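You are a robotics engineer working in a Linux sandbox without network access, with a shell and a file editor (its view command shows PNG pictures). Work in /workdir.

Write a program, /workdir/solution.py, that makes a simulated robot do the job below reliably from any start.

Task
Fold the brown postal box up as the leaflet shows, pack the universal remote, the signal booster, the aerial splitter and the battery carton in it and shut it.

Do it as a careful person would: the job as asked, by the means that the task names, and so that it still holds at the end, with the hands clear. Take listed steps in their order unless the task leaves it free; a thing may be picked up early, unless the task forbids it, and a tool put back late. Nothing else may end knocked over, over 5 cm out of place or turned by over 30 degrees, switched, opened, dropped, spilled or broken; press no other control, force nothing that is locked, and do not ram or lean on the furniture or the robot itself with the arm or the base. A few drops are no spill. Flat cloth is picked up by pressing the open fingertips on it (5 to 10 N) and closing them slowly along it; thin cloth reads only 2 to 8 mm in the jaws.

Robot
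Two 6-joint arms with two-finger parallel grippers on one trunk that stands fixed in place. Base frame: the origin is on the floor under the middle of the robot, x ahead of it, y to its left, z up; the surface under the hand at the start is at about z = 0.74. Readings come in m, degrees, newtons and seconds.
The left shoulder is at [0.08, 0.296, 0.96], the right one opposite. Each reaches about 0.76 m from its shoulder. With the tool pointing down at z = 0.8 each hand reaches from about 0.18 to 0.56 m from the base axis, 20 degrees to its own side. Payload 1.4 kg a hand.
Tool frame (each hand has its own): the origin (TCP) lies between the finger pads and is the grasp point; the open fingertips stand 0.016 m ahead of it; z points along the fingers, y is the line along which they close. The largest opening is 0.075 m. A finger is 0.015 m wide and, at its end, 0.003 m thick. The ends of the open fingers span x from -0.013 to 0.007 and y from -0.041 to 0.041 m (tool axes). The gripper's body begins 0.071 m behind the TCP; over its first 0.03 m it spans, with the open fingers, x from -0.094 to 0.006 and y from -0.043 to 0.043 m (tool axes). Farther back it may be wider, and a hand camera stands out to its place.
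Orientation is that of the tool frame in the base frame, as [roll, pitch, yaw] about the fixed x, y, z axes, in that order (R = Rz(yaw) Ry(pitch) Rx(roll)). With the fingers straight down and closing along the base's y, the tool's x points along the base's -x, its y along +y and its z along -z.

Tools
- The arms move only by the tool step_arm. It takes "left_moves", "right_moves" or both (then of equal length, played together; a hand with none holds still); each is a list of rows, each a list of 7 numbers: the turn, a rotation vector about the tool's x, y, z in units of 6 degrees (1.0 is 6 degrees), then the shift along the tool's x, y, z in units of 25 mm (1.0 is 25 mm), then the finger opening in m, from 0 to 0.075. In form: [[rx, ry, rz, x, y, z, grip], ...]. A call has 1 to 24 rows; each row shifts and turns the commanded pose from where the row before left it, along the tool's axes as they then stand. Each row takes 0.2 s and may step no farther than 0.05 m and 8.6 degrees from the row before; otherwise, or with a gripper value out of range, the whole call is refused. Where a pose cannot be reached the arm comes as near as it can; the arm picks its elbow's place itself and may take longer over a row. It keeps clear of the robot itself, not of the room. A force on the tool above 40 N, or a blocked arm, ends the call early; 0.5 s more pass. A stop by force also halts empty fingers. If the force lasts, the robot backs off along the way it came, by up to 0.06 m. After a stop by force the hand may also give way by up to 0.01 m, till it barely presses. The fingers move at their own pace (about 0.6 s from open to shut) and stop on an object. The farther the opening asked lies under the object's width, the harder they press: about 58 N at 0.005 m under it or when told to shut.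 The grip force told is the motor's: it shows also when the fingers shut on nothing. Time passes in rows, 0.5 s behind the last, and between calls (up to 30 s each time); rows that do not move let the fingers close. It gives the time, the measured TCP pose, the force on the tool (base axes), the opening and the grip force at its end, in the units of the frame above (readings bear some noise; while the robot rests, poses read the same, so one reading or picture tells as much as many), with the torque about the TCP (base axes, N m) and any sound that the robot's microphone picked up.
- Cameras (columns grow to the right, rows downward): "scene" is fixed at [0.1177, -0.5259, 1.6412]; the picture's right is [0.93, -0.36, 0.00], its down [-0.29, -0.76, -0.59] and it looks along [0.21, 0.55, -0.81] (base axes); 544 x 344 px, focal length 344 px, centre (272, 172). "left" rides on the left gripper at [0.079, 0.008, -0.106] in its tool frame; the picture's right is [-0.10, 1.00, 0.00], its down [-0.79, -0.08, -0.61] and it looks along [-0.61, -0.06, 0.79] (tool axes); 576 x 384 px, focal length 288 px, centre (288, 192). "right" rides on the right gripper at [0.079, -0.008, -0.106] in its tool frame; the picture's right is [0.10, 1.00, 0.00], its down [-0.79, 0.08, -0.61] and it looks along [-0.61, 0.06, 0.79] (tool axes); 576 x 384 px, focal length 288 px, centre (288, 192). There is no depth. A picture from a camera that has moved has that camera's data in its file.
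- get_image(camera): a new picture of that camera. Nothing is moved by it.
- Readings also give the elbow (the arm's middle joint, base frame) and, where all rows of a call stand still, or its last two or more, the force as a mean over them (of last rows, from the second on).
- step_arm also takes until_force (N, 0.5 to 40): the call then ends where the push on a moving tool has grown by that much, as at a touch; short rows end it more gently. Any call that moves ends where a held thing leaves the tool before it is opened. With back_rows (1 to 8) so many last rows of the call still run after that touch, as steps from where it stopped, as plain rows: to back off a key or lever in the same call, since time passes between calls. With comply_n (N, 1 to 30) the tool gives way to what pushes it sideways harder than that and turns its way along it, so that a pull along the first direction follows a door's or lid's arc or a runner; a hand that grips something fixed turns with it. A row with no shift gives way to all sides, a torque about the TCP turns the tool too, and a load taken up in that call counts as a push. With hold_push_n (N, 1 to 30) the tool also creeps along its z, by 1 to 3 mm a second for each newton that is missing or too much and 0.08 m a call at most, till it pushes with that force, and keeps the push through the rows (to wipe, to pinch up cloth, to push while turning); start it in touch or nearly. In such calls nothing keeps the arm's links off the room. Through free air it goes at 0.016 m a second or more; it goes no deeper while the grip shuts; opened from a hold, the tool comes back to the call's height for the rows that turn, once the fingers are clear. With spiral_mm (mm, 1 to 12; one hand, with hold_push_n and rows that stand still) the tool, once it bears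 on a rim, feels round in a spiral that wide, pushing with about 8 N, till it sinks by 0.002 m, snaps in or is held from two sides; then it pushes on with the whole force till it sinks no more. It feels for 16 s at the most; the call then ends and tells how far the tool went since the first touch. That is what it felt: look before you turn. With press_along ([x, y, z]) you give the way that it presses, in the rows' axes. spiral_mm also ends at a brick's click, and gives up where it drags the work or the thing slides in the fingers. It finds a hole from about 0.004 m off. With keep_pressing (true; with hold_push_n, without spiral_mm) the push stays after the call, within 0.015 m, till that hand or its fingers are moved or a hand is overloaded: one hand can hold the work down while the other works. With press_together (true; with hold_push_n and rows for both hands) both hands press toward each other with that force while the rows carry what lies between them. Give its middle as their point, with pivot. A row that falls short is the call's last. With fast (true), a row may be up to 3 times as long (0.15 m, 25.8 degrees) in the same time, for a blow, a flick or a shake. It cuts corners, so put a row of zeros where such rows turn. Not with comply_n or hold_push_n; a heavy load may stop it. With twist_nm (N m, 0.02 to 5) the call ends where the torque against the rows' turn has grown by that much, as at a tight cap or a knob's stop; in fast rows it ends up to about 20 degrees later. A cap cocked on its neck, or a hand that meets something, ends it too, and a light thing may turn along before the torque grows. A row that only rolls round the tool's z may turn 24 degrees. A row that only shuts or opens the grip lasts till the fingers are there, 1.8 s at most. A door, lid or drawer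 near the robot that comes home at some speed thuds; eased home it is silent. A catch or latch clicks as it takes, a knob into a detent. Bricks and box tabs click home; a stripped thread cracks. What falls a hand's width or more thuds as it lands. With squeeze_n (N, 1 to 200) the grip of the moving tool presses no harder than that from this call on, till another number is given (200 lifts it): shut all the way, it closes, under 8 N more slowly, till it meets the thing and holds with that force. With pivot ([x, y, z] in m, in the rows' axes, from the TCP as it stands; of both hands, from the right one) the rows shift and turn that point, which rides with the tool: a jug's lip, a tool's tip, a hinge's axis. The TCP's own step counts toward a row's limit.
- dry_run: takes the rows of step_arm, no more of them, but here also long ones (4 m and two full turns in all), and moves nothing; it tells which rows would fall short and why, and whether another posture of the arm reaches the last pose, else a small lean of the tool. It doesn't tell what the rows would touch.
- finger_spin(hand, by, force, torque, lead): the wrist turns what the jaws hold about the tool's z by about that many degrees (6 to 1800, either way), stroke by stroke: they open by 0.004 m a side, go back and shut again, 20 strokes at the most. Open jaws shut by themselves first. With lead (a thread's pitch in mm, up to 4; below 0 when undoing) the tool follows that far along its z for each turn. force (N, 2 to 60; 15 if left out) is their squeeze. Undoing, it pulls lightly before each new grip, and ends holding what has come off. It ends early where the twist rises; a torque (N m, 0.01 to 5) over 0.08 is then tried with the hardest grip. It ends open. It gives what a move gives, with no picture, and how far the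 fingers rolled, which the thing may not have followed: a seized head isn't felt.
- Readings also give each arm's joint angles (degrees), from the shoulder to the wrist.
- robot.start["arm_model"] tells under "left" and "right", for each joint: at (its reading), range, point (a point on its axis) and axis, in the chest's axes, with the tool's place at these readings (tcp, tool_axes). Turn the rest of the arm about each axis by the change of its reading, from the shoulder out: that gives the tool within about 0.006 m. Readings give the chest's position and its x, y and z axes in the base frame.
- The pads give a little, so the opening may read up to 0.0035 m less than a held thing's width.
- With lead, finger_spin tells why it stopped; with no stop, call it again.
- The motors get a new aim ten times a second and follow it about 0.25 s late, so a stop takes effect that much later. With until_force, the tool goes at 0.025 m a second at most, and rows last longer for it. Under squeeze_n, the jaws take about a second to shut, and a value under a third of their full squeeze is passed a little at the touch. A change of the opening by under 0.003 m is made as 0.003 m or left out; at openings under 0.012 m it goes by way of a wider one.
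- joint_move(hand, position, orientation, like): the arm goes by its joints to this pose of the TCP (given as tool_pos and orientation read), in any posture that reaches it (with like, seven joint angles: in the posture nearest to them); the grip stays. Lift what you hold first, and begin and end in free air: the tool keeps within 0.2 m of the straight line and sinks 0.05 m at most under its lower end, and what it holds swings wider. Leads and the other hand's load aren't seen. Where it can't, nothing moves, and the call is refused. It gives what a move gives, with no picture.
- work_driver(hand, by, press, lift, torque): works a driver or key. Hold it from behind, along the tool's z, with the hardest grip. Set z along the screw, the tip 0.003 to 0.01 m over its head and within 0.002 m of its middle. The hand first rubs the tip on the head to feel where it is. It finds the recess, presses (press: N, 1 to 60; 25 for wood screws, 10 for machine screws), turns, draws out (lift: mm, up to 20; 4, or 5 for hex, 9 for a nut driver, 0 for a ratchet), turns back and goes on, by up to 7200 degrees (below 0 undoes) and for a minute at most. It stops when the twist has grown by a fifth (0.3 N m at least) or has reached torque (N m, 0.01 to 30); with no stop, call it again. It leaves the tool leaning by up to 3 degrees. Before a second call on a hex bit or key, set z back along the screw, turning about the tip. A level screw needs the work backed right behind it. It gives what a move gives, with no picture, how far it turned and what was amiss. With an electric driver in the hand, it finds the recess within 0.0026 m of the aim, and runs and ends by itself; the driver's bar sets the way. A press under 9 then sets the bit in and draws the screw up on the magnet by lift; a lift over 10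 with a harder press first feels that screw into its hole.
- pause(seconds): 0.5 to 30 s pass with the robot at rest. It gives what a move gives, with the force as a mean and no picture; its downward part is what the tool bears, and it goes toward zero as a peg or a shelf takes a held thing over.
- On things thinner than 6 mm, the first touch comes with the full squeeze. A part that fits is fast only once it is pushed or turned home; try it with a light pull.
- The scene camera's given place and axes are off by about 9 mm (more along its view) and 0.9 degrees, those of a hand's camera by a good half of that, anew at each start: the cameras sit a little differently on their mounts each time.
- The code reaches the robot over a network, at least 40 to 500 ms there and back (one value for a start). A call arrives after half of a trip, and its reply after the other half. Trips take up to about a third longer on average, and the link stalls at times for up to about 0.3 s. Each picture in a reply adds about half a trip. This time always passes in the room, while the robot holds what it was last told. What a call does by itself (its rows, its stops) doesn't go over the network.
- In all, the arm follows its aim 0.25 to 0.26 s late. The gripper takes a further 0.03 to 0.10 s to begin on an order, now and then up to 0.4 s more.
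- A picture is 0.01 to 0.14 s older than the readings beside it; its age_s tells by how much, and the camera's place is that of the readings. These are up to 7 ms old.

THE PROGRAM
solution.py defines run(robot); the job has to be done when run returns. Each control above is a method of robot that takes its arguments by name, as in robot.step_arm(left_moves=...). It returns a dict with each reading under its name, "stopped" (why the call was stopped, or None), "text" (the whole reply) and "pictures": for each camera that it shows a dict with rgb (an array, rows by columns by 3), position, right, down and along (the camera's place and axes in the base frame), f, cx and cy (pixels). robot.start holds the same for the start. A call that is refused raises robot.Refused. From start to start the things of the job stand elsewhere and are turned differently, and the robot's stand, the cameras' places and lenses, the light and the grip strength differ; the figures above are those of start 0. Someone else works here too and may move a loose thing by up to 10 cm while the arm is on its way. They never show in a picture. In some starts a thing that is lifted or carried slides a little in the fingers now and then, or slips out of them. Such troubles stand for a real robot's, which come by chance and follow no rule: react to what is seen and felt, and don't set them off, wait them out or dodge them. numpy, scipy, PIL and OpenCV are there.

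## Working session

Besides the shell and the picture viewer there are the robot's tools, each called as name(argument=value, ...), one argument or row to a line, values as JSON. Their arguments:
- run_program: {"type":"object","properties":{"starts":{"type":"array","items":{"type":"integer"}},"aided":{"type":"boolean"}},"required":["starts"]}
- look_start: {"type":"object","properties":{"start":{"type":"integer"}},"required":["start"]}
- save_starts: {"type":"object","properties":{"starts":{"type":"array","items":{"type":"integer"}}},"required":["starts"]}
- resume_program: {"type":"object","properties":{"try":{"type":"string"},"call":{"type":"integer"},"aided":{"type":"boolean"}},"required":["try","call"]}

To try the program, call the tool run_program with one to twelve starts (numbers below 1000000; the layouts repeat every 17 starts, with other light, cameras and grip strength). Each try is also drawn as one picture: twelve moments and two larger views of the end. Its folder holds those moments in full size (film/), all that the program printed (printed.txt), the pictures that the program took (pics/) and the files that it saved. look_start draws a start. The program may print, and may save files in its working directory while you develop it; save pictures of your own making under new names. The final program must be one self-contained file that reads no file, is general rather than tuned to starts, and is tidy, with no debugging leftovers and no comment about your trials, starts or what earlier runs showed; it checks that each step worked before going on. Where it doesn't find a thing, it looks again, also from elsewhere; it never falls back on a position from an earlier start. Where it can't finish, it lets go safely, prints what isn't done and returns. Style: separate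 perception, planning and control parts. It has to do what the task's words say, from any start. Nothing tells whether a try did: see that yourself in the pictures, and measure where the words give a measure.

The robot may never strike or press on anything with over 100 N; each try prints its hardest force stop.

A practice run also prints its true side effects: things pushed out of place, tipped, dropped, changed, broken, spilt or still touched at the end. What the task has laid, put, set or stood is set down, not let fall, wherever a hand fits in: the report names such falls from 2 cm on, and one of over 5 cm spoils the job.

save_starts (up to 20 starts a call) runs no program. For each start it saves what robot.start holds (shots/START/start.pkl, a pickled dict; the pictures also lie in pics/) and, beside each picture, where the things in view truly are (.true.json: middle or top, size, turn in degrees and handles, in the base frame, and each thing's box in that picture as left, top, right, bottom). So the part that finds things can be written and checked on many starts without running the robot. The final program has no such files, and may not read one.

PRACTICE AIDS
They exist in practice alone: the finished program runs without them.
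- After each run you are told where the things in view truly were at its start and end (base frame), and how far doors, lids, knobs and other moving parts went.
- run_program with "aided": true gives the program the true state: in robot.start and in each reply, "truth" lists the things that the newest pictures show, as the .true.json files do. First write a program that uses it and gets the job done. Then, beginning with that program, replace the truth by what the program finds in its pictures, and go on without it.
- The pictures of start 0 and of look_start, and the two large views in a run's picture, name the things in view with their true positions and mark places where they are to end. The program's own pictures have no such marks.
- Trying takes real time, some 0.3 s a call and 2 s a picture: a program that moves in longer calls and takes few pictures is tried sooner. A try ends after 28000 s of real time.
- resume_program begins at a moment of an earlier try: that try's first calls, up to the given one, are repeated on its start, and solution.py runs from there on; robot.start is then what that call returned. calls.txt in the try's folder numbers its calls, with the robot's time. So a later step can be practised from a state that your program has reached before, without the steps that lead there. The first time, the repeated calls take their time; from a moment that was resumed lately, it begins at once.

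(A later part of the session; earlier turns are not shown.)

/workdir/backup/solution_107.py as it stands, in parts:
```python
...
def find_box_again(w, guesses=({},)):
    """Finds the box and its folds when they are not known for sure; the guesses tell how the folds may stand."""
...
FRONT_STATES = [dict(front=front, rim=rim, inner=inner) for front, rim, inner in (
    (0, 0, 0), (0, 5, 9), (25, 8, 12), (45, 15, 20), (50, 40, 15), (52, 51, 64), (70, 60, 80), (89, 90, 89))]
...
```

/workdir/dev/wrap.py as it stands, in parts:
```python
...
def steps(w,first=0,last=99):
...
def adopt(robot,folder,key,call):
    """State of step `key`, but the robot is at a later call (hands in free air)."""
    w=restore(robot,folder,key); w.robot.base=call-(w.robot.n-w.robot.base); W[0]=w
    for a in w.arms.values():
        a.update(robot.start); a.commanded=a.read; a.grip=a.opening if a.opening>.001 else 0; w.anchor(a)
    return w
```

```bash
cd /workdir && cat src/control.py
```

```text
from perception import *

# ======================================================================================================================
# Control
# ======================================================================================================================


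class Trouble(Exception):
    """A step has not worked out."""


class Aim:
    """A wanted tool pose in the base frame, with the opening and the force that a point of the tool is to exert."""

    def __init__(self, T, grip=None, force=(0, 0, 0), point=TIP):
        self.T, self.grip, self.force, self.point = T, grip, np.array(force, float), point


class Arm:
    """One arm's readings, its calibration, and the pose that it was last told."""

    def __init__(self, name, start):
        self.name = name
        self.update(start)
        self.commanded, self.grip, self.adrift = self.read, OPEN, False
        self.given_mount = self.mount = inv(self.read) @ Shot(name, start['pictures'][name]).camera
        self.offsets, self.gains, self.hidden = np.zeros(6), np.ones(3), None
        self.shift, self.twist = vec(), np.eye(3)

    def update(self, reading):
        own = {key[len(self.name) + 1:]: value for key, value in reading.items() if key.startswith(self.name)}
        self.read = pose(own['tool_pos'], Rotation.from_euler('xyz', own['orientation'], degrees=True).as_matrix())
        self.joints = inverse(self.name, self.read)
        if self.joints is None:
            self.joints = np.delete(own['joint angles'], 2)
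        self.opening, self.force = own['opening'], np.array(own.get('mean force', own['wrist_force']))

    def modelled(self, joints):
        return forward(self.name, joints + self.offsets + sag(self.name, joints))

    def pose(self):
        """Where the tool truly is: by the calibration, and by what the last look has added to it."""
        T = self.modelled(self.joints)
        return pose(T[:3, 3] + self.shift, self.twist @ T[:3, :3])

    def command(self, aim):
        """The pose to command so that the soft joints put the tool at the aim and exert its force there."""
        T = pose(aim.T[:3, 3] - self.shift, self.twist.T @ aim.T[:3, :3])
        q = inverse(self.name, T)
        if q is None:
            raise Trouble(f'the {self.name} arm cannot reach {T[:3, 3].round(2)}')
        torque = jacobian(self.name, q).T @ np.r_[aim.force, np.cross(T[:3, :3] @ aim.point, aim.force)]
        q = q - self.offsets - sag(self.name, q) + np.degrees(torque / JOINT_STIFFNESS)
        return forward(self.name, np.clip(q, JOINT_LIMITS[:, 0] + 1.5, JOINT_LIMITS[:, 1] - 1.5))

    def within_reach(self, T):
        """The pose, moved toward the shoulder if the arm would have to stretch out for it."""
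        out = unit((T[:3, 3] - shoulder(self.name)) * [1, 1, 0])
        for nearer in (shifted(T, -back * out) for back in np.arange(0, 0.15, 0.01)):
            q = inverse(self.name, nearer)
            if q is not None and q[2] > JOINT_LIMITS[2, 0] + 12:
                return nearer
        return T

    def track(self, aims, step, by_joints):
        """The rows' poses and openings that lead through the aims."""
        rows, last, grip = [], self.commanded, self.grip
        for aim in aims if isinstance(aims, list) else [aims]:
            T, before, grip = self.command(aim), grip, grip if aim.grip is None else aim.grip
            a, b = inverse(self.name, last), inverse(self.name, T)
            if b is None:
                raise Trouble(f'the {self.name} arm cannot reach {T[:3, 3].round(2)}')
            for count in range(1, 200):
                shares = np.arange(count + 1) / count
                way = [forward(self.name, a + t * (b - a)) if by_joints and a is not None else blend(last, T, t)
                       for t in shares]
                if all(distance <= step and angle <= 8 for distance, angle in map(gap, way, way[1:])):
                    break
            rows += [(P, before + t * (grip - before) if grip else 0) for P, t in zip(way[1:], shares[1:])]
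            last = T
        return rows

    def row(self, T, grip):
        """The step_arm row toward a pose."""
        distance, angle = gap(self.commanded, T)
        T = blend(self.commanded, T, 1 / max(1, distance / 0.049, angle / 8.5))
        D = inv(self.commanded) @ T
        self.commanded, self.grip = T, float(np.clip(grip, 0, OPEN))
        return [*(log_rot(D[:3, :3]) / 6).tolist(), *(D[:3, 3] / 0.025).tolist(), self.grip]


class Rig:
    """The robot: moves both arms and takes pictures."""

    def __init__(self, robot):
        self.robot = robot
        self.arms = {name: Arm(name, robot.start) for name in SIDE}
        self.clicks, self.carrying, self.grasp = 0, None, None

    def other(self, arm):
        return self.arms['left' if arm.name == 'right' else 'right']

    def note(self, reading):
        self.clicks += reading['text'].count('click')
        for arm in self.arms.values():
            arm.update(reading)
        return reading

    def play(self, tracks, **options):
        """Plays {arm: [(pose, opening), ...]}, a row for each."""
        count = max(len(track) for track in tracks.values())
        tracks = {arm: track + track[-1:] * (count - len(track)) for arm, track in tracks.items()}
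        done = 0
        while done < count:
            rows = {arm.name + '_moves': [arm.row(*row) for row in track[done:done + 24]]
                    for arm, track in tracks.items()}
            reading = self.note(self.robot.step_arm(**rows, **options))
            short = re.search(r'(left|right) hand out of reach.*?row (\d+).*?short by ([\d.]+) m and ([\d.]+)',
                              reading['text'])
            if reading['stopped']:
                for arm in self.arms.values():      # a stop leaves both arms where they are, so both are led on again
                    tracks.setdefault(arm, [(arm.commanded, arm.grip)] * count)
                    arm.commanded, arm.adrift = arm.read, True
                if 'held thing' not in reading['stopped']:
                    raise Trouble(reading['stopped'])
                if self.carrying:
                    raise Trouble(f'the {self.carrying} slipped out of the fingers')
                row = re.search(r'row (\d+)', reading['stopped'])
                done = min(done + max(1, int(row.group(1)) - 1 if row else 1), count - 1)
            elif short:
                done += int(short.group(2))
                for arm, track in tracks.items():
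                    arm.commanded, arm.adrift = track[done - 1][0], True
                if float(short.group(3)) > 0.006 or float(short.group(4)) > 3:
                    self.arms[short.group(1)].commanded = self.arms[short.group(1)].read
                    raise Trouble(f'the {short.group(1)} arm cannot take a pose')
            else:
                done += 24

    def anchor(self, arm):
        """After a stop the rows go on from a pose that is only roughly known; a move by the joints sets it anew."""
        T = arm.commanded
        angles = Rotation.from_matrix(T[:3, :3]).as_euler('xyz', degrees=True)
        try:
            self.note(self.robot.joint_move(hand=arm.name, position=T[:3, 3].tolist(), orientation=angles.tolist(),
                                            like=np.insert(arm.joints, 2, 0).tolist()))
            arm.adrift = False
        except self.robot.Refused:
            pass

    def move(self, plans, step=0.03, rest=0, by_joints=False, **options):
        """Leads each arm through its aims, at most `step` a row, and stays for `rest` rows."""
        tracks = {arm: arm.track(aims, step, by_joints) for arm, aims in plans.items()}
        self.play({arm: rows + rows[-1:] * rest for arm, rows in tracks.items()}, **options)

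    def travel(self, plans, rest=0):
        """A longer move through free air."""
        for arm in plans:
            arm.shift, arm.twist = vec(), np.eye(3)
        self.move(plans, step=0.045, rest=rest, by_joints=True)
        for arm in plans:
            if arm.adrift:
                self.anchor(arm)

    def rise(self, *arms, height=0.11):
        poses = {arm: arm.pose() for arm in arms}
        self.move({arm: Aim(arm.within_reach(shifted(T, vec(z=max(0, TABLE + height - T[2, 3])))))
                   for arm, T in poses.items()})

    def withdraw(self):
        """Loosens the jaws and draws each hand back along its fingers; a shut one holds the work down till last."""
        self.play({arm: [(arm.commanded, arm.opening + 0.012 * (arm.opening > 0.001))] * 3
                   for arm in self.arms.values()})
        for arm in sorted(self.arms.values(), key=lambda arm: -arm.opening):
            T = arm.pose()
            if T[2, 3] < TABLE + 0.19:
                back = arm.within_reach(T @ pose(vec(z=-0.06), np.eye(3)))
                self.move({arm: [Aim(T), Aim(back)]}, step=0.012, squeeze_n=200)

    def shoot(self, arm):
        shot = Shot(arm.name, self.robot.get_image(camera=arm.name)['pictures'][arm.name], arm.given_mount)
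        if shot.joints is None:
            shot.joints = arm.joints
        arm.joints = shot.joints
        return self.located(shot)

    def located(self, shot):
        """The shot with its camera's pose and colours by the calibration."""
        arm = self.arms[shot.name]
        shot.camera, shot.gains = arm.modelled(shot.joints) @ arm.mount, arm.gains
        if arm.hidden is not None:
            shot.hidden = arm.hidden if arm.opening > OPEN - 0.004 else filled_in(arm.hidden)
        return shot


class Workplace(Rig):
    """The robot with what it knows of the table, the box and the things."""

    def __init__(self, robot):
        super().__init__(robot)
        self.box = self.front_hand = self.lid_hand = self.far_place = self.near_place = None
        self.edge = self.table = self.leaflet = None
        self.folds, self.doubts = dict(FLAT), dict(FLAT)
        self.places, self.packed = {}, []

    def expect(self, angles, doubt):
        self.folds.update(angles)
        self.doubts.update(dict.fromkeys(angles, doubt))

    def aim(self, place, R, point=TIP, grip=None, force=(0, 0, 0)):
        """Puts a point of the tool at a place of the box frame (mm), with the tool's axes R in that frame."""
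        handed = np.array([1, np.linalg.det(self.box).round(), 1])
        return Aim(self.box @ pose(np.asarray(place) * MM - R @ point, R * handed), grip, self.box[:3, :3] @ force,
                   point * handed)

    def look(self, arm, guesses=({},), slide=(0.003, 1.0), leeway=0.6):
        """Brings the box's place, its folds and the arm's pose up to date by a picture from that hand."""
        shot, reaches = self.shoot(arm), (36, 28, 20, 10, 5, 3) if slide[0] > 0.005 else (20, 10, 5, 3)
        fit = max((OutlineFit(shot, shot.camera, self.box, {**self.folds, **guess}, self.doubts, slide, (0.0015, 0.4),
                              reaches) for guess in guesses), key=lambda fit: fit.merit)
        self.fit = fit
        if fit.against > max(15, leeway * fit.support):
            raise Trouble('the box is not where, or not as, it was last seen')
        if fit.support >= 12:
            seen, modelled = fit.camera @ inv(arm.mount), shot.camera @ inv(arm.mount)
            arm.shift, arm.twist = seen[:3, 3] - modelled[:3, 3], seen[:3, :3] @ modelled[:3, :3].T
            self.box, self.folds, shot.camera = fit.box, fit.folds, fit.camera
            self.doubts = {name: doubt and max(doubt, 1.5) for name, doubt in fit.doubts.items()}
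        return shot
```

```bash
cd /workdir && grep -E "roll_front|tuck_front|lock_front|feel_wall|force_tabs|let_go|== " runs/108_start211/log.txt | tail -32 | sed -E 's/\. / /g; s/\.\]/]/g; s/ +/ /g; s/\[ /[/g; s/ \]/]/g' | cut -c1-200; echo; grep -E "roll_front|tuck_front|lock_front|feel_wall|force_tabs|let_go|== " runs/108_start210/log.txt | tail -24 | sed -E 's/\. / /g; s/\.\]/]/g; s/ +/ /g; s/\[ /[/g; s/ \]/]/g' | cut -c1-200
```

```text
 [270] t425 fold_front/tuck_front 8 l p[379.9 69.9 25.6] F[-1 2 3] o35.4 G3 >> inner=59 front=88 rim=89 
 [272] t427 fold_front/tuck_front 5 l p[379.8 76.4 24.7] F[5 -2 3] o22.2 G8 >> inner=79 front=89 rim=85 
 [274] t430 lock_front/feel_wall 8 l p[379.4 82.2 24.9] F[5 -3 2] o8.3 G60 >> front=90 inner=112 rim=68 
 [276] t432 feel_wall/let_go 4 l p[379.6 80.1 24.2] F[1 -1 -1] o16.6 >> inner=100 front=89 rim=71 
 [278] t433 feel_wall/let_go 1 l p[379.6 80.1 24.2] F[1 -1 -2] o16.8 >> inner=100 front=89 rim=71 
 [280] t434 fold_front/lock_front 2 l p[379.6 79.5 28.4] F[1 -0 -4] o16.8 G2 >> inner=99 front=89 rim=71 
 [282] t438 fold_front/lock_front 8 l p[379.6 82.7 29.7] F[-1 1 0] o8.7 G29 >> inner=110 front=90 rim=70 
 [284] t440 fold_front/lock_front 11 l p[377.3 84.5 24.2] F[1 -1 26] o8.7 G30 >> inner=108 front=90 rim=73 
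 [286] t442 fold_front/lock_front 2 l p[379.5 82.2 27.7] F[-4 2 6] o8.7 G30 >> inner=107 front=90 rim=73 
 [288] t444 lock_front/let_go 4 l p[379.4 82.1 28.6] F[-0 -0 0] o16.6 >> inner=106 front=90 rim=73 
 [290] t445 lock_front/let_go 1 l p[379.4 82.1 28.6] F[-0 0 -0] o16.6 >> inner=106 front=90 rim=73 
 [292] t447 lock_front/force_tabs 8 l p[437.4 82 31.6] F[-6 3 1] o16.6 >> inner=106 front=90 rim=73 
 [294] t449 force_tabs/ease 5 r p[374.3 -15.9 23.2] F[2 1 -2] o0.0 >> inner=106 front=90 rim=73 
 [296] t452 lock_front/force_tabs 8 r p[323.2 74.5 82.6] F[0 -0 4] o0.0 >> inner=106 front=90 rim=73 
 [298] t452 force_tabs/press 1 r p[321.7 73.3 63.3] F[-2 0 3] o0.0 >> inner=106 front=90 rim=73 
 [300] t455 force_tabs/press 11 r p[318.4 72.6 53.7] F[-0 0 20] o0.0 CLICK*2 >> inner=98 front=90 rim=81 
 [302] t457 force_tabs/ease 6 r p[320.1 74.1 65] F[2 0 -3] o0.0 >> inner=98 front=90 rim=81 
 [304] t459 lock_front/force_tabs 4 r p[349.2 -0.2 87.9] F[0 -1 -1] o0.0 >> inner=98 front=90 rim=81 
 [306] t460 force_tabs/press 3 r p[375.7 -12.1 28.2] F[-3 -2 1] o0.0 >> inner=98 front=90 rim=81 
 [308] t463 force_tabs/press 9 r p[369.7 -19.6 12.5] F[1 -2 24] o0.0 >> inner=98 front=90 rim=81 
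 [310] t465 force_tabs/let_go 4 l p[435.8 83.7 30.2] F[3 -1 0] o21.7 >> inner=98 front=90 rim=81 
 [312] t466 force_tabs/let_go 1 l p[435.8 83.8 30.2] F[3 -2 -1] o21.7 >> inner=98 front=90 rim=81 
 [314] t468 fold_front/lock_front 6 l p[377.6 84.2 23.1] F[4 -3 -1] o21.7 >> front=90 inner=98 rim=81 
 [316] t470 lock_front/feel_wall 6 l p[378 82.8 23.3] F[-2 2 0] o8.5 G60 >> front=90 inner=100 rim=81 
 [318] t471 feel_wall/let_go 4 l p[378 82.1 23.5] F[-0 0 -2] o17.4 >> front=90 inner=100 rim=80 
 [320] t472 feel_wall/let_go 1 l p[378.1 82 23.6] F[-1 0 -2] o17.4 >> front=90 inner=100 rim=80 
 [322] t475 fold_front/lock_front 8 l p[378.6 82.1 83.9] F[1 1 -2] o22.4 >> rim=80 inner=100 front=90 
 [324] t477 fold_front/lock_front 8 l p[376.1 78.2 81] F[4 -2 -1] o0.0 >> rim=80 inner=100 front=90 
 [326] t481 fold_front/lock_front 14 l p[373.9 79.2 64.1] F[1 -1 28] o0.0 >> rim=90 inner=90 front=90 
 [328] t482 fold_front/lock_front 3 l p[377.3 76.9 83.2] F[1 0 -3] o0.0 >> rim=90 inner=90 front=89 
 [330] t483 lock_front/rise 1 l p[379.1 75.5 105.2] F[0 0 -2] o0.0 >> rim=90 inner=90 front=89 
== [338] t496 8 folding and locking the front wall: box(397,4,-89) bear+=86 fear+=90 inner=90 side+=89 rim=90 front=89 side-=89 fear-=90 bear-=87

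 [300] t518 force_tabs/press 11 r p[318.3 98 56.8] F[-1 -1 21] o0.0 >> inner=108 front=89 rim=58 
 [302] t522 lock_front/force_tabs 9 l p[429.9 118.7 34.4] F[-1 1 0] o10.7 G4 r p[319.2 98.7 61.2] F[1 -1 4] o0.0 >> inner=111 front=90 rim=66 stopped in row 9 (left hand): the held thing left the tool
 [304] t524 lock_front/force_tabs 1 l p[430 119.2 33.7] F[-1 -0 0] o10.7 G2 r p[319.1 98.5 61.7] F[1 2 2] o0.0 >> inner=109 front=90 rim=69 stopped in row 1 (left hand): the held thing left the tool; 
 [306] t526 lock_front/force_tabs 1 l p[430.2 119.3 33] F[0 1 2] o10.4 r p[320.1 96.9 57.8] F[-0 0 14] o0.0 >> inner=109 front=90 rim=69 
 [308] t530 lock_front/force_tabs 14 l p[430.2 119.4 32.9] F[-0 -1 2] o10.7 r p[315.5 95.3 49] F[0 -2 25] o0.0 >> inner=108 front=90 rim=70 
 [310] t532 lock_front/force_tabs 7 l p[431.1 118.7 31.5] F[1 -2 1] o13.7 r p[315.5 95.4 49] F[1 -1 26] o0.0 >> inner=108 front=90 rim=70 
 [312] t535 lock_front/force_tabs 7 l p[430.4 119.4 30.9] F[-1 -0 1] o8.5 G56 r p[318.6 98.1 59] F[2 -1 6] o0.0 CLICK*2 >> inner=99 front=90 rim=81 stopped in row 4 (left hand): the held thing left th
 [314] t537 lock_front/force_tabs 4 l p[430.8 119.9 30.7] F[3 -2 2] o9.2 G6 r p[315.1 95.1 47.5] F[2 -2 26] o0.0 >> inner=99 front=90 rim=82 
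 [316] t540 force_tabs/ease 9 r p[318.5 99.5 61.6] F[2 1 -1] o0.0 >> inner=98 front=90 rim=82 
 [318] t542 lock_front/force_tabs 4 r p[342 25.1 82.3] F[-0 1 -3] o0.0 >> inner=98 front=90 rim=82 
 [320] t544 force_tabs/press 3 r p[367.7 11.5 22.4] F[-3 -2 2] o0.0 >> inner=98 front=90 rim=82 
 [322] t547 force_tabs/press 9 r p[362.7 4.7 12.1] F[2 -5 28] o0.0 >> inner=98 front=90 rim=82 
 [324] t549 force_tabs/let_go 4 l p[431.5 120.5 30.6] F[2 -1 -0] o22.6 >> inner=99 front=90 rim=80 
 [326] t550 force_tabs/let_go 1 l p[431.4 120.5 30.5] F[2 -1 0] o22.6 >> inner=99 front=90 rim=80 
 [328] t553 fold_front/lock_front 6 l p[373.3 120.6 25.7] F[4 -2 -2] o22.6 >> front=90 inner=99 rim=80 
 [330] t555 lock_front/feel_wall 6 l p[373.4 120.1 25.6] F[3 -1 -0] o8.5 G56 >> front=90 inner=100 rim=80 
 [332] t558 feel_wall/let_go 4 l p[373.1 119.5 25.6] F[4 -2 -2] o17.4 >> front=90 inner=100 rim=79 
 [334] t559 feel_wall/let_go 1 l p[373.1 119.5 25.6] F[3 -1 -1] o17.4 >> front=90 inner=100 rim=79 
 [336] t562 fold_front/lock_front 8 l p[375 119.1 85.3] F[-0 -1 -2] o21.5 >> rim=79 inner=100 front=90 
 [338] t565 fold_front/lock_front 8 l p[373.8 113.5 80.9] F[4 -2 -1] o0.0 >> rim=79 inner=100 front=90 
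 [340] t568 fold_front/lock_front 13 l p[372.1 116.1 63.9] F[-1 -0 26] o0.0 >> rim=83 inner=96 front=90 
 [342] t570 fold_front/lock_front 3 l p[374.9 113.7 83.4] F[-1 -1 -2] o0.0 >> rim=84 inner=95 front=89 
 [344] t572 lock_front/rise 1 l p[377.3 112 104.9] F[0 -0 -1] o0.0 >> rim=84 inner=95 front=89 
== [354] t589 8 folding and locking the front wall: box(404,31,-91) fear+=90 side+=89 inner=95 rim=84 front=89 bear+=88 side-=89 bear-=87 fear-=90
```

```bash
cd /workdir && cat runs/107_start211/printed.txt; wc -l runs/107_start211/calls.txt; sed -n 1,5p runs/107_start211/calls.txt; cat src/job.py
```

```text
folding and locking the front wall: the tabs of the front wall do not click home
folding and locking the front wall: the tabs of the front wall do not click home
folding and locking the front wall: the tabs of the front wall do not click home
folding and locking the front wall: the tabs of the front wall do not click home
folding and locking the front wall: the tabs of the front wall do not click home
Not done: folding and locking the front wall; folding the lid's near wing; folding the lid's far wing; folding the lid's flap; packing the universal remote; packing the battery carton; packing the signal booster; packing the aerial splitter; shutting the lid
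507 runs/107_start211/calls.txt
1 2.6 s step_arm
2 2.7 s get_image
3 2.8 s get_image
4 5.1 s step_arm
5 5.2 s get_image
from folding import *

# ======================================================================================================================
# The job
# ======================================================================================================================

ATTEMPTS = 5


def settle(w, *places):
    """Clears the way through these places and slides the box to the first of them."""
    zone = swept_zone([w.box, *places])
    for name in in_the_way(w, zone):
        set_aside(w, name, zone)
        stand_by(w, *w.arms.values())
    bring_box(w, places[0])


def far_side(w):
    settle(w, w.far_place, w.near_place)
    raise_side(w, -1)


def at_near_place(step, *arguments):
    def run_there(w):
        settle(w, w.near_place)
        step(w, *arguments)
    return run_there


def side_states(s):
    return [{named('side', s): side, named('front ear', s): ear, named('back ear', s): ear}
            for side, ear in ((0, 0), (12, 0), (30, 0), (55, 0), (84, -33))]


def ear_states(s, end):
    return [{named('side', s): 84, ear_name(s, end): angle} for angle in (-33, 0, 25, 55, 88)]


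def panel_states(name):
    return [{name: angle} for angle in (0, 12, 35, 62, 92)]


# What is done, how, and the states in which a mishap may leave the folds.
STEPS = [('looking the table over', survey, None),
         ('raising the far side', far_side, side_states(-1)),
         ('raising the near side', at_near_place(raise_side, 1), side_states(1)),
         *(('folding an ear in', at_near_place(fold_ear, s, end), ear_states(s, end))
           for end in (-1, 1) for s in (-1, 1)),
         ('squaring the sides', at_near_place(square_sides), [{'side+': 82, 'side-': 82}]),
         ('folding and locking the front wall', at_near_place(fold_front), FRONT_STATES),
         ("folding the lid's near wing", at_near_place(fold_wing, 1), panel_states('wing+')),
         ("folding the lid's far wing", at_near_place(fold_wing, -1), panel_states('wing-')),
         ("folding the lid's flap", at_near_place(fold_flap), panel_states('flap')),
         *((f'packing the {name}', partial(pack, name=name), [{}]) for name in THINGS),
         ('shutting the lid', at_near_place(shut_lid), LID_STATES)]


def free_hands(w):
    """Puts back what a hand still holds and takes both hands clear of the work."""
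    if w.carrying and holds(w):
        set_down(w, w.places[w.carrying])
    w.carrying = None
    w.withdraw()
    w.rise(*w.arms.values(), height=0.16)
    stand_by(w, *w.arms.values())


def carry_out(w, text, step, states):
    """Does a step, after a mishap once more from a fresh look. Returns whether it is done."""
    for attempt in range(ATTEMPTS):
        try:
            if attempt and states:
                find_box_again(w, states)
            step(w)
            return True
        except (Trouble, w.robot.Refused) as trouble:
            print(f'{text}: {trouble}')
        for _ in range(3):
            try:
                free_hands(w)
                break
            except (Trouble, w.robot.Refused) as trouble:
                print(f'freeing the hands: {trouble}')
    return False


def run(robot):
    w = Workplace(robot)
    for k, step in enumerate(STEPS):
        if not carry_out(w, *step):
            print('Not done:', '; '.join(text for text, _, _ in STEPS[k:]))
            return
    print('The box is folded, packed and shut.')
```

```bash
cd /workdir && awk '{printf "%s:%s%s ", $1,$2,($4=="step_arm"?"":($4=="get_image"?"I":"J"))}' runs/107_start211/calls.txt | fold -w 200 | tail -16; cat tmp/piccall.py; ls runs/107_start211/pics | tail -40 | tr '\n' ' '
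```

```text
:322.8 195:322.9I 196:324.4 197:326.0 198:327.4 199:329.2 200:330.0 201:331.2 202:333.7 203:335.7 204:337.9 205:339.1 206:341.5 207:343.7 208:345.1 209:346.9 210:347.1I 211:348.9 212:350.3 213:353.6 2
14:355.0 215:356.4 216:356.5I 217:357.9 218:358.0I 219:360.4 220:361.2 221:363.4 222:365.8 223:368.3 224:368.4I 225:371.2 226:372.6 227:373.8 228:376.3 229:377.9 230:378.0I 231:381.6 232:383.8 233:385
.0 234:385.1I 235:388.2 236:389.8 237:392.8 238:395.3 239:396.5 240:398.5 241:398.6I 242:402.3 243:405.2 244:406.8 245:409.5 246:410.3 247:411.9 248:414.1 249:415.7 250:416.5 251:417.5 252:420.3 253:4
23.1 254:424.1 255:425.7 256:426.5 257:428.7 258:430.5 259:432.7 260:433.5 261:436.4 262:438.7 263:440.1 264:442.5 265:445.8 266:447.4 267:449.0 268:451.4 269:454.0 270:455.4 271:456.6 272:459.1 273:4
60.7 274:461.5 275:462.9 276:464.9 277:467.3 278:468.7 279:469.6 280:472.0 281:472.8J 282:473.6 283:475.8 284:476.6J 285:479.2 286:479.3I 287:482.1 288:484.2 289:487.1 290:487.2I 291:490.1 292:492.5 2
93:494.3 294:495.9 295:497.3 296:498.5 297:500.9 298:503.1 299:505.8 300:508.0 301:510.2 302:511.7 303:512.9 304:515.2 305:516.8 306:517.6 307:519.1 308:521.7 309:524.5 310:525.5 311:527.1 312:528.0 3
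13:530.2 314:532.0 315:534.3 316:535.2 317:538.0 318:540.4 319:542.8 320:545.3 321:547.7 322:550.1 323:552.7 324:554.3 325:555.5 326:558.1 327:559.8 328:560.5 329:562.0 330:564.0 331:566.4 332:567.8 3
33:568.6 334:570.8 335:571.6J 336:572.4 337:574.9 338:575.6J 339:578.3 340:578.4I 341:581.2 342:583.2 343:586.3 344:586.4I 345:589.1 346:591.5 347:592.3 348:595.0 349:595.1I 350:596.5 351:598.1 352:59
9.7 353:601.4 354:603.4 355:603.5I 356:604.9 357:606.5 358:608.0 359:609.2 360:611.6 361:614.0 362:616.6 363:618.8 364:621.0 365:622.6 366:624.8 367:626.4 368:627.2 369:628.3 370:631.1 371:634.1 372:6
35.1 373:637.2 374:638.0 375:640.2 376:641.8 377:644.0 378:644.9 379:647.6 380:649.6 381:651.0 382:653.4 383:655.8 384:657.5 385:659.1 386:661.5 387:664.1 388:665.5 389:666.7 390:669.1 391:670.8 392:6
71.5 393:673.0 394:675.0 395:677.4 396:678.8 397:679.6 398:682.1 399:682.9J 400:683.7 401:685.9 402:686.8J 403:689.5 404:689.5I 405:692.6 406:694.8 407:697.8 408:697.9I 409:701.0 410:703.4 411:705.2 4
12:707.0 413:708.4 414:709.6 415:712.0 416:714.3 417:716.9 418:719.1 419:721.3 420:722.9 421:725.1 422:726.8 423:727.5 424:729.1 425:731.7 426:734.7 427:735.7 428:737.4 429:738.2 430:740.5 431:742.1 4
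32:744.4 433:745.2 434:748.0 435:749.9 436:751.5 437:753.9 438:756.4 439:758.4 440:760.8 441:763.4 442:764.8 443:766.1 444:768.6 445:770.2 446:771.0 447:772.4 448:774.4 449:776.8 450:778.2 451:779.0 4
52:781.6 453:782.5J 454:783.3 455:785.5 456:786.3J 457:788.9 458:789.0I 459:791.7 460:793.8 461:796.8 462:796.9I 463:799.7 464:802.1 465:804.0 466:805.6 467:807.0 468:808.2 469:810.6 470:812.9 471:815
.5 472:817.7 473:819.9 474:821.5 475:823.8 476:825.4 477:826.2 478:827.7 479:830.5 480:833.5 481:834.5 482:836.7 483:837.5 484:839.7 485:841.3 486:843.5 487:844.3 488:847.2 489:849.6 490:852.0 491:854
.5 492:856.5 493:858.9 494:861.5 495:862.9 496:864.2 497:866.6 498:868.0 499:868.8 500:870.8 501:872.8 502:875.2 503:876.6 504:877.5 505:879.9 506:880.8 507:883.0 import sys,glob,os
d=f'/workdir/runs/{sys.argv[1]}'
p=sorted((os.path.basename(f)[:-4] for f in glob.glob(d+'/pics/*.png')),key=lambda s:int(s.split('_')[0]))[3:]
c=[l.split()[0] for l in open(d+'/calls.txt') if 'get_image' in l]
print(len(p),len(c),' '.join(f'{a}={b}' for a,b in zip(p,c) if int(sys.argv[2])<=int(a.split('_')[0])<=int(sys.argv[3])))
211_right.json 211_right.png 222_right.json 222_right.png 228_right.json 228_right.png 244_right.json 244_right.png 251_left.json 251_left.png 253_left.json 253_left.png 259_left.json 259_left.png 266_left.json 266_left.png 270_left.json 270_left.png 278_left.json 278_left.png 326_right.json 326_right.png 331_left.json 331_left.png 384_right.json 384_right.png 388_left.json 388_left.png 393_right.json 393_right.png 400_right.json 400_right.png 451_right.json 451_right.png 455_left.json 455_left.png 508_right.json 508_right.png 512_left.json 512_left.png 
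```

```bash
cd /workdir && grep -E "^\s+\[(2[3-7][0-9])\]" runs/108_start211/log.txt | sed -E 's/\. / /g; s/\.\]/]/g; s/ +/ /g; s/\[ /[/g; s/ \]/]/g' | cut -c1-170 | head -50; sed -n 1,60p src/folding.py
```

```text
 [230] t374 fold_front/lift_edge 8 l p[371.1 167.8 14.5] F[3 -7 29] o74.0 
 [231] t375 fold_front/lift_edge 1 l p[370.8 167.7 14.4] F[3 -6 31] o74.0 
 [232] t378 fold_front/lift_edge 8 l p[372.4 163.6 19] F[3 4 25] o61.7 G17 
 [233] t380 fold_front/lift_edge 8 l p[372.7 150.3 31] F[4 2 20] o48.4 G11 
 [234] t382 fold_front/lift_edge 9 l p[374.7 121.1 51.9] F[-4 3 1] o75.0 
 [235] LOOK l sup 59 ag 13 shift [0.4 0.4 2.2] dbox [-2.7 1.9] boxerr [-5.9 -3.3] -0.0 | true rim=9 fear+=82 fear-=75 bear+=86 side+=89 bear-=86 | off {'rim': 0, 'inner':
 [236] t386 carry_out/fold_front 8 l p[377.7 207.7 57.3] F[3 -0 -2] o0.0 
 [237] t387 fold_front/__enter__ 4 r p[375.8 -13.5 89.7] F[-3 -1 1] o0.0 
 [238] t388 __enter__/press 3 r p[374.8 -13 26.7] F[-1 -0 1] o0.0 
 [239] t390 __enter__/press 9 r p[374.8 -14.1 12.9] F[-1 -1 24] o0.0 
 [241] t392 roll_front/scoop_front 5 l p[382 217.8 22.4] F[0 0 2] o0.0 >> rim=9 
 [242] LOOK l sup 68 ag 0 shift [1.6 1.2 1.1] dbox [3.4 4.1] boxerr [-2.6 0.8] -0.3 | true bear+=86 rim=9 side+=89 bear-=86 fear+=82 side-=86 fear-=75 | off {'inner': 11,
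 [244] t396 roll_front/scoop_front 14 l p[381.6 92.4 98.8] F[-5 3 1] o0.0 >> inner=9 rim=36 front=71 
 [246] t398 fold_front/roll_front 8 l p[381.8 178.3 110.9] F[-0 0 -2] o0.0 >> inner=3 rim=21 front=33 
 [248] t400 roll_front/crease_rim 3 l p[377.6 164.6 111.2] F[3 0 -1] o49.7 >> inner=3 rim=21 front=33 
 [249] LOOK l sup 170 ag 1 shift [0.3 -0 0.9] dbox [1.7 0.9] boxerr [-0.9 0.7] -0.3 | true inner=3 bear+=86 rim=21 side+=85 bear-=87 front=33 fear+=82 side-=83 fear-=86 |
 [251] t403 roll_front/crease_rim 8 l p[377.7 127.5 52] F[-3 1 1] o15.6 >> inner=3 rim=21 front=38 
 [253] t405 roll_front/crease_rim 4 l p[377.8 128.6 50.9] F[-3 2 2] o2.2 G60 >> rim=14 front=44 
 [255] t408 roll_front/crease_rim 12 l p[376.5 114.7 54.2] F[-2 3 3] o2.3 G60 >> inner=4 rim=62 front=46 
 [257] t411 roll_front/crease_rim 8 l p[377.2 128 49.5] F[4 -1 -2] o40.3 >> inner=3 rim=31 front=33 
 [259] t412 roll_front/crease_rim 3 l p[382 143.2 121] F[1 -1 -2] o40.3 >> inner=3 rim=31 front=33 
 [261] t414 roll_front/scoop_front 7 l p[377.2 192.7 67] F[-0 -0 1] o0.0 >> inner=3 rim=31 front=33 
 [262] LOOK l sup 44 ag 9 shift [0.2 -0.5 1] dbox [0.5 -0.3] boxerr [-0.4 0.4] -0.4 | true inner=3 rim=31 bear+=86 side+=85 front=33 bear-=87 fear+=82 side-=84 fear-=86 |
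 [264] t418 roll_front/scoop_front 14 l p[378.4 110.8 69.9] F[-1 2 3] o55.6 >> rim=50 inner=7 front=72 
 [266] t421 fold_front/roll_front 9 l p[380 76.6 61.6] F[-2 2 4] o40.3 G4 >> rim=63 inner=20 front=91 
 [268] t423 fold_front/tuck_front 5 l p[379.6 72.1 50] F[-2 1 6] o40.4 >> rim=62 inner=52 front=91 
 [270] t425 fold_front/tuck_front 8 l p[379.9 69.9 25.6] F[-1 2 3] o35.4 G3 >> inner=59 front=88 rim=89 
 [272] t427 fold_front/tuck_front 5 l p[379.8 76.4 24.7] F[5 -2 3] o22.2 G8 >> inner=79 front=89 rim=85 
 [274] t430 lock_front/feel_wall 8 l p[379.4 82.2 24.9] F[5 -3 2] o8.3 G60 >> front=90 inner=112 rim=68 
 [276] t432 feel_wall/let_go 4 l p[379.6 80.1 24.2] F[1 -1 -1] o16.6 >> inner=100 front=89 rim=71 
 [278] t433 feel_wall/let_go 1 l p[379.6 80.1 24.2] F[1 -1 -2] o16.8 >> inner=100 front=89 rim=71 
from handling import *

# ======================================================================================================================
# Steps: folding the box
# ======================================================================================================================


class Hold:
    """A shut hand that presses the box down at a spot while the other one works."""

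    def __init__(self, w, arm, spot, tilt=32, push=20):
        self.w, self.arm, self.spot, self.push = w, arm, spot, push
        self.R = tool(EX, EY if arm is w.front_hand else -EY, tilt)

    def at(self, height, push=0.0):
        return self.w.aim(self.spot + vec(z=height), self.R, grip=0, force=vec(z=-push))

    def press(self):
        self.w.move({self.arm: self.at(12)})
        self.w.move({self.arm: [self.at(3), self.at(3, self.push)]}, step=0.006)

    def ease(self):
        self.w.move({self.arm: [self.at(3), self.at(12)]}, step=0.01)

    def __enter__(self):
        self.w.travel({self.arm: self.at(75)})
        self.press()
        return self

    def __exit__(self, trouble, *_):
        if trouble is None:
            self.ease()
            back = -0.04 * self.at(0).T[:3, 2] * [1, 1, 0]
            self.w.move({self.arm: [self.at(70), Aim(shifted(self.at(100).T, back))]})


def slide_box(w, goal, push=10):
    """Slides the box over the table under one fingertip of each hand."""
    spots = {w.front_hand: (vec(22, -32, 3), tool(EX, EY, 25)), w.lid_hand: (vec(20, 190, 3), tool(EX, -EY, 20))}
    if w.packed:
        spots = {w.front_hand: (vec(20, 105, 3), tool(EX, EY, 22)), w.lid_hand: (vec(20, 245, 3), tool(EX, -EY, 22))}

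    def aims(frame, height=0, force=0.0, ahead=None):
        result = {}
        for arm, (spot, R) in spots.items():
            place = apply(frame, (spot + vec(z=height)) * MM)
            drag = 0 if ahead is None else 0.6 * unit(apply(ahead, spot * MM) - place + 1e-9)
            result[arm] = w.aim(apply(inv(w.box), place) / MM, w.box[:3, :3].T @ goal[:3, :3] @ R, grip=0)
            result[arm].force = force * (drag - EZ)
        return result

    def through(*stages):
        return {arm: [stage[arm] for stage in stages] for arm in spots}

    w.rise(*spots)
    w.travel(aims(w.box, 75), rest=2)
    w.look(w.lid_hand)
    start, (distance, angle) = w.box, gap(w.box, goal)
    shares = np.linspace(0, 1, int(max(distance / 0.012, angle / 3)) + 2)[1:]
    w.move(aims(start, 9))
```

```bash
cd /workdir && cat > solution.py <<'EOF'
import sys; sys.path.insert(0,'/workdir/dev')
from wrap import *
def run(robot):
    TRACE_KEYS[:]=['front','rim','inner','front ear+','front ear-','side+','side-']
    w=adopt(robot,'108_start211',8,285)
    find_box_again(w,FRONT_STATES)
    for k in ('tuck_front','lock_front','feel_wall','force_tabs','roll_front'): TRACE[k]=w.front_hand.name
    job.ATTEMPTS=1
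    steps(w,8,8)
EOF
```

```text
(no output)
```

resume_program(
  try="107_start211",
  call=285,
  aided=true,
)

```text
start 211: the program ran to its end; ended at 586 s after 83 calls; force stops 0; side effects: none; picture: runs/109_start211/film.png
truly, at the start (base frame, m): brown postal box middle [0.467, -0.047, 0.741], turned -179.0 degrees; universal remote middle [0.653, 0.247, 0.749], turned -47.0 degrees; brown postal box inside top [0.467, -0.048, 0.743], turned -179.0 degrees; signal booster middle [0.535, -0.536, 0.751], turned 4.0 degrees; aerial splitter middle [0.481, -0.442, 0.748], turned 26.0 degrees; battery carton middle [0.398, 0.268, 0.748], turned 91.0 degrees; brown postal box right lid wing middle [0.354, -0.259, 0.741], turned to 0.0 degrees (shut 90.0, open 0.0); brown postal box right back ear middle [0.342, -0.154, 0.741], turned to 0.0 degrees (shut 90.0, open 0.0); brown postal box lid middle [0.47, -0.254, 0.741], turned to 0.0 degrees (shut 90.0, open 0.0); brown postal box right front ear middle [0.339, 0.059, 0.741], turned to -0.0 degrees (shut 90.0, open 0.0); brown postal box lid flap middle [0.471, -0.35, 0.741], turned to 0.0 degrees (shut 90.0, open 0.0); brown postal box back wall middle [0.468, -0.153, 0.741], turned to -0.0 degrees (shut 90.0, open 0.0); brown postal box right side middle [0.34, -0.048, 0.741], turned to 0.0 degrees (shut 90.0, open 0.0); brown postal box front wall middle [0.465, 0.06, 0.741], turned to -0.0 degrees (shut 90.0, open 0.0); brown postal box wall top middle [0.465, 0.087, 0.741], turned to -0.0 degrees (shut 90.0, open 0.0); brown postal box left lid wing middle [0.585, -0.255, 0.741], turned to 0.0 degrees (shut 90.0, open 0.0)
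truly, at the end (base frame, m): brown postal box middle [0.403, 0.011, 0.742], turned 178.0 degrees; universal remote middle [0.653, 0.247, 0.749], turned -47.0 degrees; brown postal box inside top [0.403, 0.01, 0.743], turned 178.0 degrees; signal booster middle [0.535, -0.536, 0.751], turned 4.0 degrees; aerial splitter middle [0.481, -0.442, 0.748], turned 26.0 degrees; battery carton middle [0.404, 0.299, 0.748], turned 180.0 degrees; brown postal box lid flap middle [0.394, -0.292, 0.742], turned to 0.1 degrees (shut 90.0, open 0.0); brown postal box right lid wing middle [0.281, -0.196, 0.742], turned to 0.1 degrees (shut 90.0, open 0.0); brown postal box lid middle [0.397, -0.196, 0.742], turned to -0.0 degrees (shut 90.0, open 0.0); brown postal box wall top middle [0.406, 0.123, 0.784], turned to 40.9 degrees (shut 90.0, open 0.0); brown postal box inner wall middle [0.406, 0.1, 0.795], turned to 68.3 degrees (shut 90.0, open 0.0); brown postal box right front ear middle [0.333, 0.093, 0.767], turned to 86.5 degrees (shut 90.0, open 0.0); brown postal box front wall middle [0.406, 0.108, 0.761], turned to 51.8 degrees (shut 90.0, open 0.0); brown postal box left lid wing middle [0.513, -0.202, 0.742], turned to 0.1 degrees (shut 90.0, open 0.0); brown postal box right back ear middle [0.326, -0.066, 0.766], turned to 87.2 degrees (shut 90.0, open 0.0); brown postal box back wall middle [0.4, -0.095, 0.742], turned to 0.0 degrees (shut 90.0, open 0.0)
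truly, parts that move: brown postal box right lid wing turns from 90 (shut) to 0 (open) degrees: 0 at the start, 0 to 0.1 on the way, 0.1 at the end; brown postal box right back ear turns from 90 (shut) to 0 (open) degrees: 0 at the start, -70 to 162.1 on the way, 87.2 at the end; brown postal box lid turns from 90 (shut) to 0 (open) degrees: 0 at the start, 0 to 0 on the way, -0 at the end; brown postal box right front ear turns from 90 (shut) to 0 (open) degrees: -0 at the start, -70 to 153.4 on the way, 86.5 at the end; brown postal box lid flap turns from 90 (shut) to 0 (open) degrees: 0 at the start, 0 to 0.1 on the way, 0.1 at the end; brown postal box back wall turns from 90 (shut) to 0 (open) degrees: -0 at the start, -0.2 to -0 on the way, 0 at the end; brown postal box right side turns from 90 (shut) to 0 (open) degrees: 0 at the start, 0 to 158.3 on the way, 89 at the end; brown postal box front wall turns from 90 (shut) to 0 (open) degrees: -0 at the start, -0.1 to 91 on the way, 51.8 at the end
FAILED 8 ['[360] folding and locking the front wall: the tabs of the front wall do not click home']
```

```bash
cd /workdir && cat runs/109_start211/log.txt | sed -E 's/\. / /g; s/\.\]/]/g; s/ +/ /g; s/\[ /[/g; s/ \]/]/g; s/front ear/fe/g' | sed -E 's/stopped in row [0-9]+ \(left hand\): the held thing left the tool/HL/' | cut -c1-215 | head -60
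```

```text
 [286] ANCHOR left [-0.2 0.1 0]
 [287] ANCHOR right [-0.2 0.6 0.3]
 [288] t482 stand_by/rise 1 r p[294.4 -89 220] F[-1 -0 0] o75.0 
 [289] t484 stand_by/reach 7 r p[289.8 -346.9 200.6] F[3 -1 1] o75.0 
 [290] t486 look_closely/look_over 10 r p[294.2 -85.1 221.2] F[-3 -2 -2] o75.0 
 [291] LOOK r sup 274 ag 0 shift [0.4 -0.3 -0.5] dbox [-7.3 1.8] boxerr [-2.9 1.4] -0.3 | true bear+=87 side+=88 bear-=87 fear+=86 inner=67 rim=40 front=52 | off {'fe+': 81, 'rim': 47, 'front': 46}
 [292] t489 stand_by/rise 1 r p[293.7 -84.5 221.7] F[-2 -0 -1] o75.0 
 [293] t491 stand_by/reach 7 r p[289.1 -346.3 202] F[2 -0 1] o75.0 
 [294] t494 look_closely/look_over 12 l p[301 28.4 220.2] F[-3 5 -2] o75.0 
 [295] LOOK l sup 336 ag 1 shift [0.3 0 0.3] dbox [0.1 -2.4] boxerr [-2.9 -1] -0.1 | true side+=88 fear+=86 inner=67 bear+=87 rim=40 front=52 fear-=89 | off {'fe+': 81, 'rim': 55}
 [296] t496 stand_by/rise 1 l p[300.8 28.2 220] F[1 -0 1] o75.0 
 [297] t499 stand_by/reach 9 l p[285.3 347.8 200.4] F[3 -0 0] o75.0 
 [298] t501 carry_out/fold_front 6 r p[374.3 -146.8 121.8] F[-5 -1 0] o0.0 
 [299] t502 carry_out/fold_front 5 l p[391.8 213.9 125.3] F[-4 0 0] o0.0 
 [300] t504 fold_front/__enter__ 4 r p[374.3 -9.1 89.4] F[-4 -1 0] o0.0 
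 [301] t505 __enter__/press 3 r p[375.5 -7.7 27.1] F[-0 -1 2] o0.0 
 [302] t507 __enter__/press 9 r p[375.8 -9.3 13.3] F[-0 0 22] o0.0 
 [303] t510 fold_front/right_front 8 l p[391.5 106.1 50.8] F[-0 0 2] o74.6 
 [304] t512 fold_front/right_front 10 l p[391.8 88 64.1] F[-0 2 -2] o47.6 
 [306] t515 fold_front/tuck_front 8 l p[391.3 84.1 48.9] F[-2 1 3] o39.0 >> inner=81 rim=46 front=80 fear+=89 fear-=90 side+=89 side-=90 
 [308] t517 fold_front/tuck_front 8 l p[391.3 77.6 27.5] F[-2 2 2] o36.1 >> inner=92 front=86 rim=53 fear+=89 fear-=89 side+=89 side-=89 
 [310] t520 fold_front/tuck_front 5 l p[391.3 84.9 25.3] F[3 -1 0] o20.5 >> inner=108 front=89 rim=58 fear+=90 fear-=90 side+=89 side-=89 
 [312] t522 lock_front/feel_wall 8 l p[391.5 90.4 25.6] F[5 -3 -2] o8.3 G60 >> front=90 inner=117 rim=63 fear+=90 fear-=90 side+=89 side-=88 
 [314] t524 feel_wall/let_go 4 l p[391.6 87.6 26.3] F[4 -2 0] o17.4 >> inner=107 front=89 rim=62 fear+=90 fear-=90 side+=89 side-=88 
 [316] t525 feel_wall/let_go 1 l p[391.6 87.6 26.3] F[4 -3 -1] o17.5 >> inner=107 front=89 rim=62 fear+=90 fear-=90 side+=89 side-=88 
 [318] t526 fold_front/lock_front 2 l p[391.7 87.6 32.8] F[-0 -1 -0] o17.2 >> inner=106 front=89 rim=62 fear+=90 fear-=90 side+=89 side-=88 
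 [320] t529 fold_front/lock_front 8 l p[391.4 89.7 32.6] F[4 -3 -0] o8.5 G37 >> inner=115 front=90 rim=65 fear+=90 fear-=90 side+=89 side-=88 
 [322] t532 fold_front/lock_front 11 l p[389.9 92 27.9] F[-0 0 28] o8.5 G38 >> inner=115 front=90 rim=65 fear+=90 fear-=90 side+=89 side-=88 
 [324] t533 fold_front/lock_front 2 l p[391.3 89.8 31.4] F[5 -2 7] o8.5 G37 >> inner=115 front=90 rim=65 fear+=90 fear-=90 side+=89 side-=88 
 [326] t536 lock_front/let_go 4 l p[391.6 87.3 32.1] F[2 -1 2] o16.5 >> inner=114 front=90 rim=66 fear+=90 fear-=90 side+=89 side-=88 
 [328] t537 lock_front/let_go 1 l p[391.4 87.1 32.1] F[-0 -0 0] o17.0 >> inner=105 front=89 rim=64 fear+=90 fear-=90 side+=89 side-=88 
 [330] t540 lock_front/force_tabs 8 l p[439.2 86.4 35.6] F[-8 1 1] o17.0 >> inner=107 front=89 fear-=90 rim=60 side+=89 side-=88 fear+=90 
 [332] t542 force_tabs/ease 6 r p[380 -6.3 22.8] F[3 2 -3] o0.0 >> inner=107 fear-=90 front=89 rim=60 side+=89 side-=88 fear+=90 
 [334] t544 lock_front/force_tabs 8 r p[333.6 86.3 84.1] F[-0 -0 3] o0.0 >> inner=107 fear-=90 front=89 rim=60 fear+=90 side+=89 side-=88 
 [336] t545 force_tabs/press 1 r p[332 85.1 65] F[-2 -2 2] o0.0 >> inner=107 fear-=90 front=89 fear+=90 rim=60 side+=89 side-=88 
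 [338] t548 force_tabs/press 11 r p[329.3 84.1 54.9] F[-1 -3 22] o0.0 >> fear+=90 fear-=90 inner=92 front=89 rim=76 side+=89 side-=88 
 [340] t551 lock_front/force_tabs 9 l p[442.3 88.8 34.8] F[-3 2 4] o12.7 G17 r p[327.7 83.6 53.7] F[-0 -2 25] o0.0 >> fear+=90 fear-=90 inner=102 front=89 rim=71 side+=89 side-=88 
 [342] t553 lock_front/force_tabs 9 l p[442.2 88.8 34.8] F[-3 0 4] o12.5 G15 r p[327 82.6 51.1] F[-0 -0 24] o0.0 >> fear+=90 fear-=90 inner=103 front=90 rim=71 side+=89 side-=88 
 [344] t556 lock_front/force_tabs 7 l p[441.7 88.7 35.5] F[-1 0 0] o12.3 G15 r p[327 82.6 51] F[1 -1 25] o0.0 >> fear+=90 fear-=90 inner=103 front=90 rim=71 side+=89 side-=88 
 [346] t558 lock_front/force_tabs 7 l p[441.9 89.5 35.5] F[-6 3 0] o10.8 G13 r p[326.9 82.6 50.9] F[-0 -1 26] o0.0 >> fear+=90 fear-=90 inner=106 front=90 rim=70 side+=89 side-=88 
 [348] t561 lock_front/force_tabs 9 l p[441.9 89.5 35.5] F[-5 2 -0] o10.7 G12 r p[326.8 81.6 48] F[-2 -2 30] o0.0 >> fear+=90 fear-=90 inner=107 front=90 rim=70 side+=89 side-=88 
 [350] t564 force_tabs/ease 10 r p[332.3 86 66.8] F[1 2 -3] o0.0 >> fear-=90 inner=110 front=90 fear+=90 rim=69 side+=89 side-=88 
 [352] t565 lock_front/force_tabs 4 r p[355.1 10.3 88.7] F[-0 -1 -2] o0.0 >> fear-=90 inner=110 front=90 rim=69 side+=89 side-=88 fear+=90 
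 [354] t566 force_tabs/press 3 r p[381.7 -4.2 29.1] F[-4 -2 1] o0.0 >> fear-=90 inner=110 front=90 rim=69 side+=89 side-=88 fear+=90 
 [356] t569 force_tabs/press 9 r p[376.6 -11 13] F[-2 -3 24] o0.0 >> fear-=90 inner=110 front=90 rim=69 side+=89 side-=88 fear+=90 
 [358] t571 force_tabs/let_go 4 l p[442.2 86.6 36.5] F[-4 2 2] o22.5 >> fear-=89 inner=98 front=88 rim=62 side+=89 side-=88 fear+=90 
 [360] t572 force_tabs/let_go 1 l p[442.2 86.5 36.5] F[-4 0 2] o22.5 >> fear-=89 inner=98 front=88 rim=62 side+=89 side-=88 fear+=90 
TROUBLE folding and locking the front wall: the tabs of the front wall do not click home [('fold_front', 431), ('lock_front', 405)]
 [361] t574 free_hands/withdraw 3 l p[441.8 84.5 37] F[-4 1 1] o34.6 r p[376.6 -11 13] F[-2 -0 23] o0.0 
 [362] t576 free_hands/withdraw 7 l p[444.9 86.2 92.3] F[0 0 -2] o34.5 
 [363] t578 free_hands/withdraw 9 r p[379.3 -42.2 61.6] F[3 2 -2] o0.0 
 [364] t580 free_hands/rise 4 l p[444.4 86.6 159.1] F[-1 0 -1] o34.5 r p[383 -40.6 157.1] F[0 1 -2] o0.0 
 [365] t580 stand_by/rise 1 l p[445.4 86.6 159.7] F[-5 3 -1] o34.5 
 [366] t583 stand_by/reach 9 l p[285.8 347.3 199.7] F[3 -0 0] o34.5 
 [367] t584 stand_by/rise 1 r p[379.7 -42.2 157.2] F[-0 -1 -1] o0.0 
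 [368] t586 stand_by/reach 8 r p[294.9 -345.5 198.3] F[2 0 0] o0.0 
== [368] t586 8 folding and locking the front wall: box(402,10,-92) bear+=87 side+=89 bear-=87 fear+=86 inner=68 rim=41 front=52 fear-=89 side-=86
```

```bash
cd /workdir && grep -n -A12 "^def let_go" src/handling.py; for r in 081 082 085 097 098 104; do for f in runs/${r}_start*/log.txt; do if grep -q force_tabs $f; then echo "## $f"; grep -E "lock_front/force_tabs|force_tabs/press" $f | sed -E 's/\. / /g; s/\.\]/]/g; s/ +/ /g; s/\[ /[/g; s/ \]/]/g; s/p\[[^]]*\] //g' | sed -E 's/stopped in row [0-9]+ \((left|right) hand\): the held thing left the tool.*/HL/' | awk 'NR>3' | head -12| cut -c1-130; fi; done; done
```

```text
43:def let_go(w, arm, opening):
44-    """Opens the jaws under the gentle squeeze, and only then lifts that limit."""
45-    w.carrying, held = None, arm.opening
46-    for wider in (0.005, 0.009, 0.014):
47-        w.play({arm: [(arm.commanded, max(opening, held + wider))] * 4})
48-        if arm.opening > min(held + 0.002, OPEN - 0.002):
49-            break
50-    w.play({arm: [(arm.commanded, arm.grip)]}, squeeze_n=200)
51-
52-
53-def take_hold(w, name, grasp, place, height):
54-    """Lowers the hand around the thing from that height and shuts it. Returns whether the thing is held."""
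55-    arm, thing = grasp.arm, THINGS[name]
## runs/097_start63/log.txt
 [258] t430 force_tabs/press 11 r F[-0 -1 22] o0.0 CLICK*2 
 [260] t433 lock_front/force_tabs 4 r F[0 1 -2] o0.0 
 [261] t435 force_tabs/press 3 r F[-4 -2 1] o0.0 
 [262] t437 force_tabs/press 10 r F[0 -2 23] o0.0 
```

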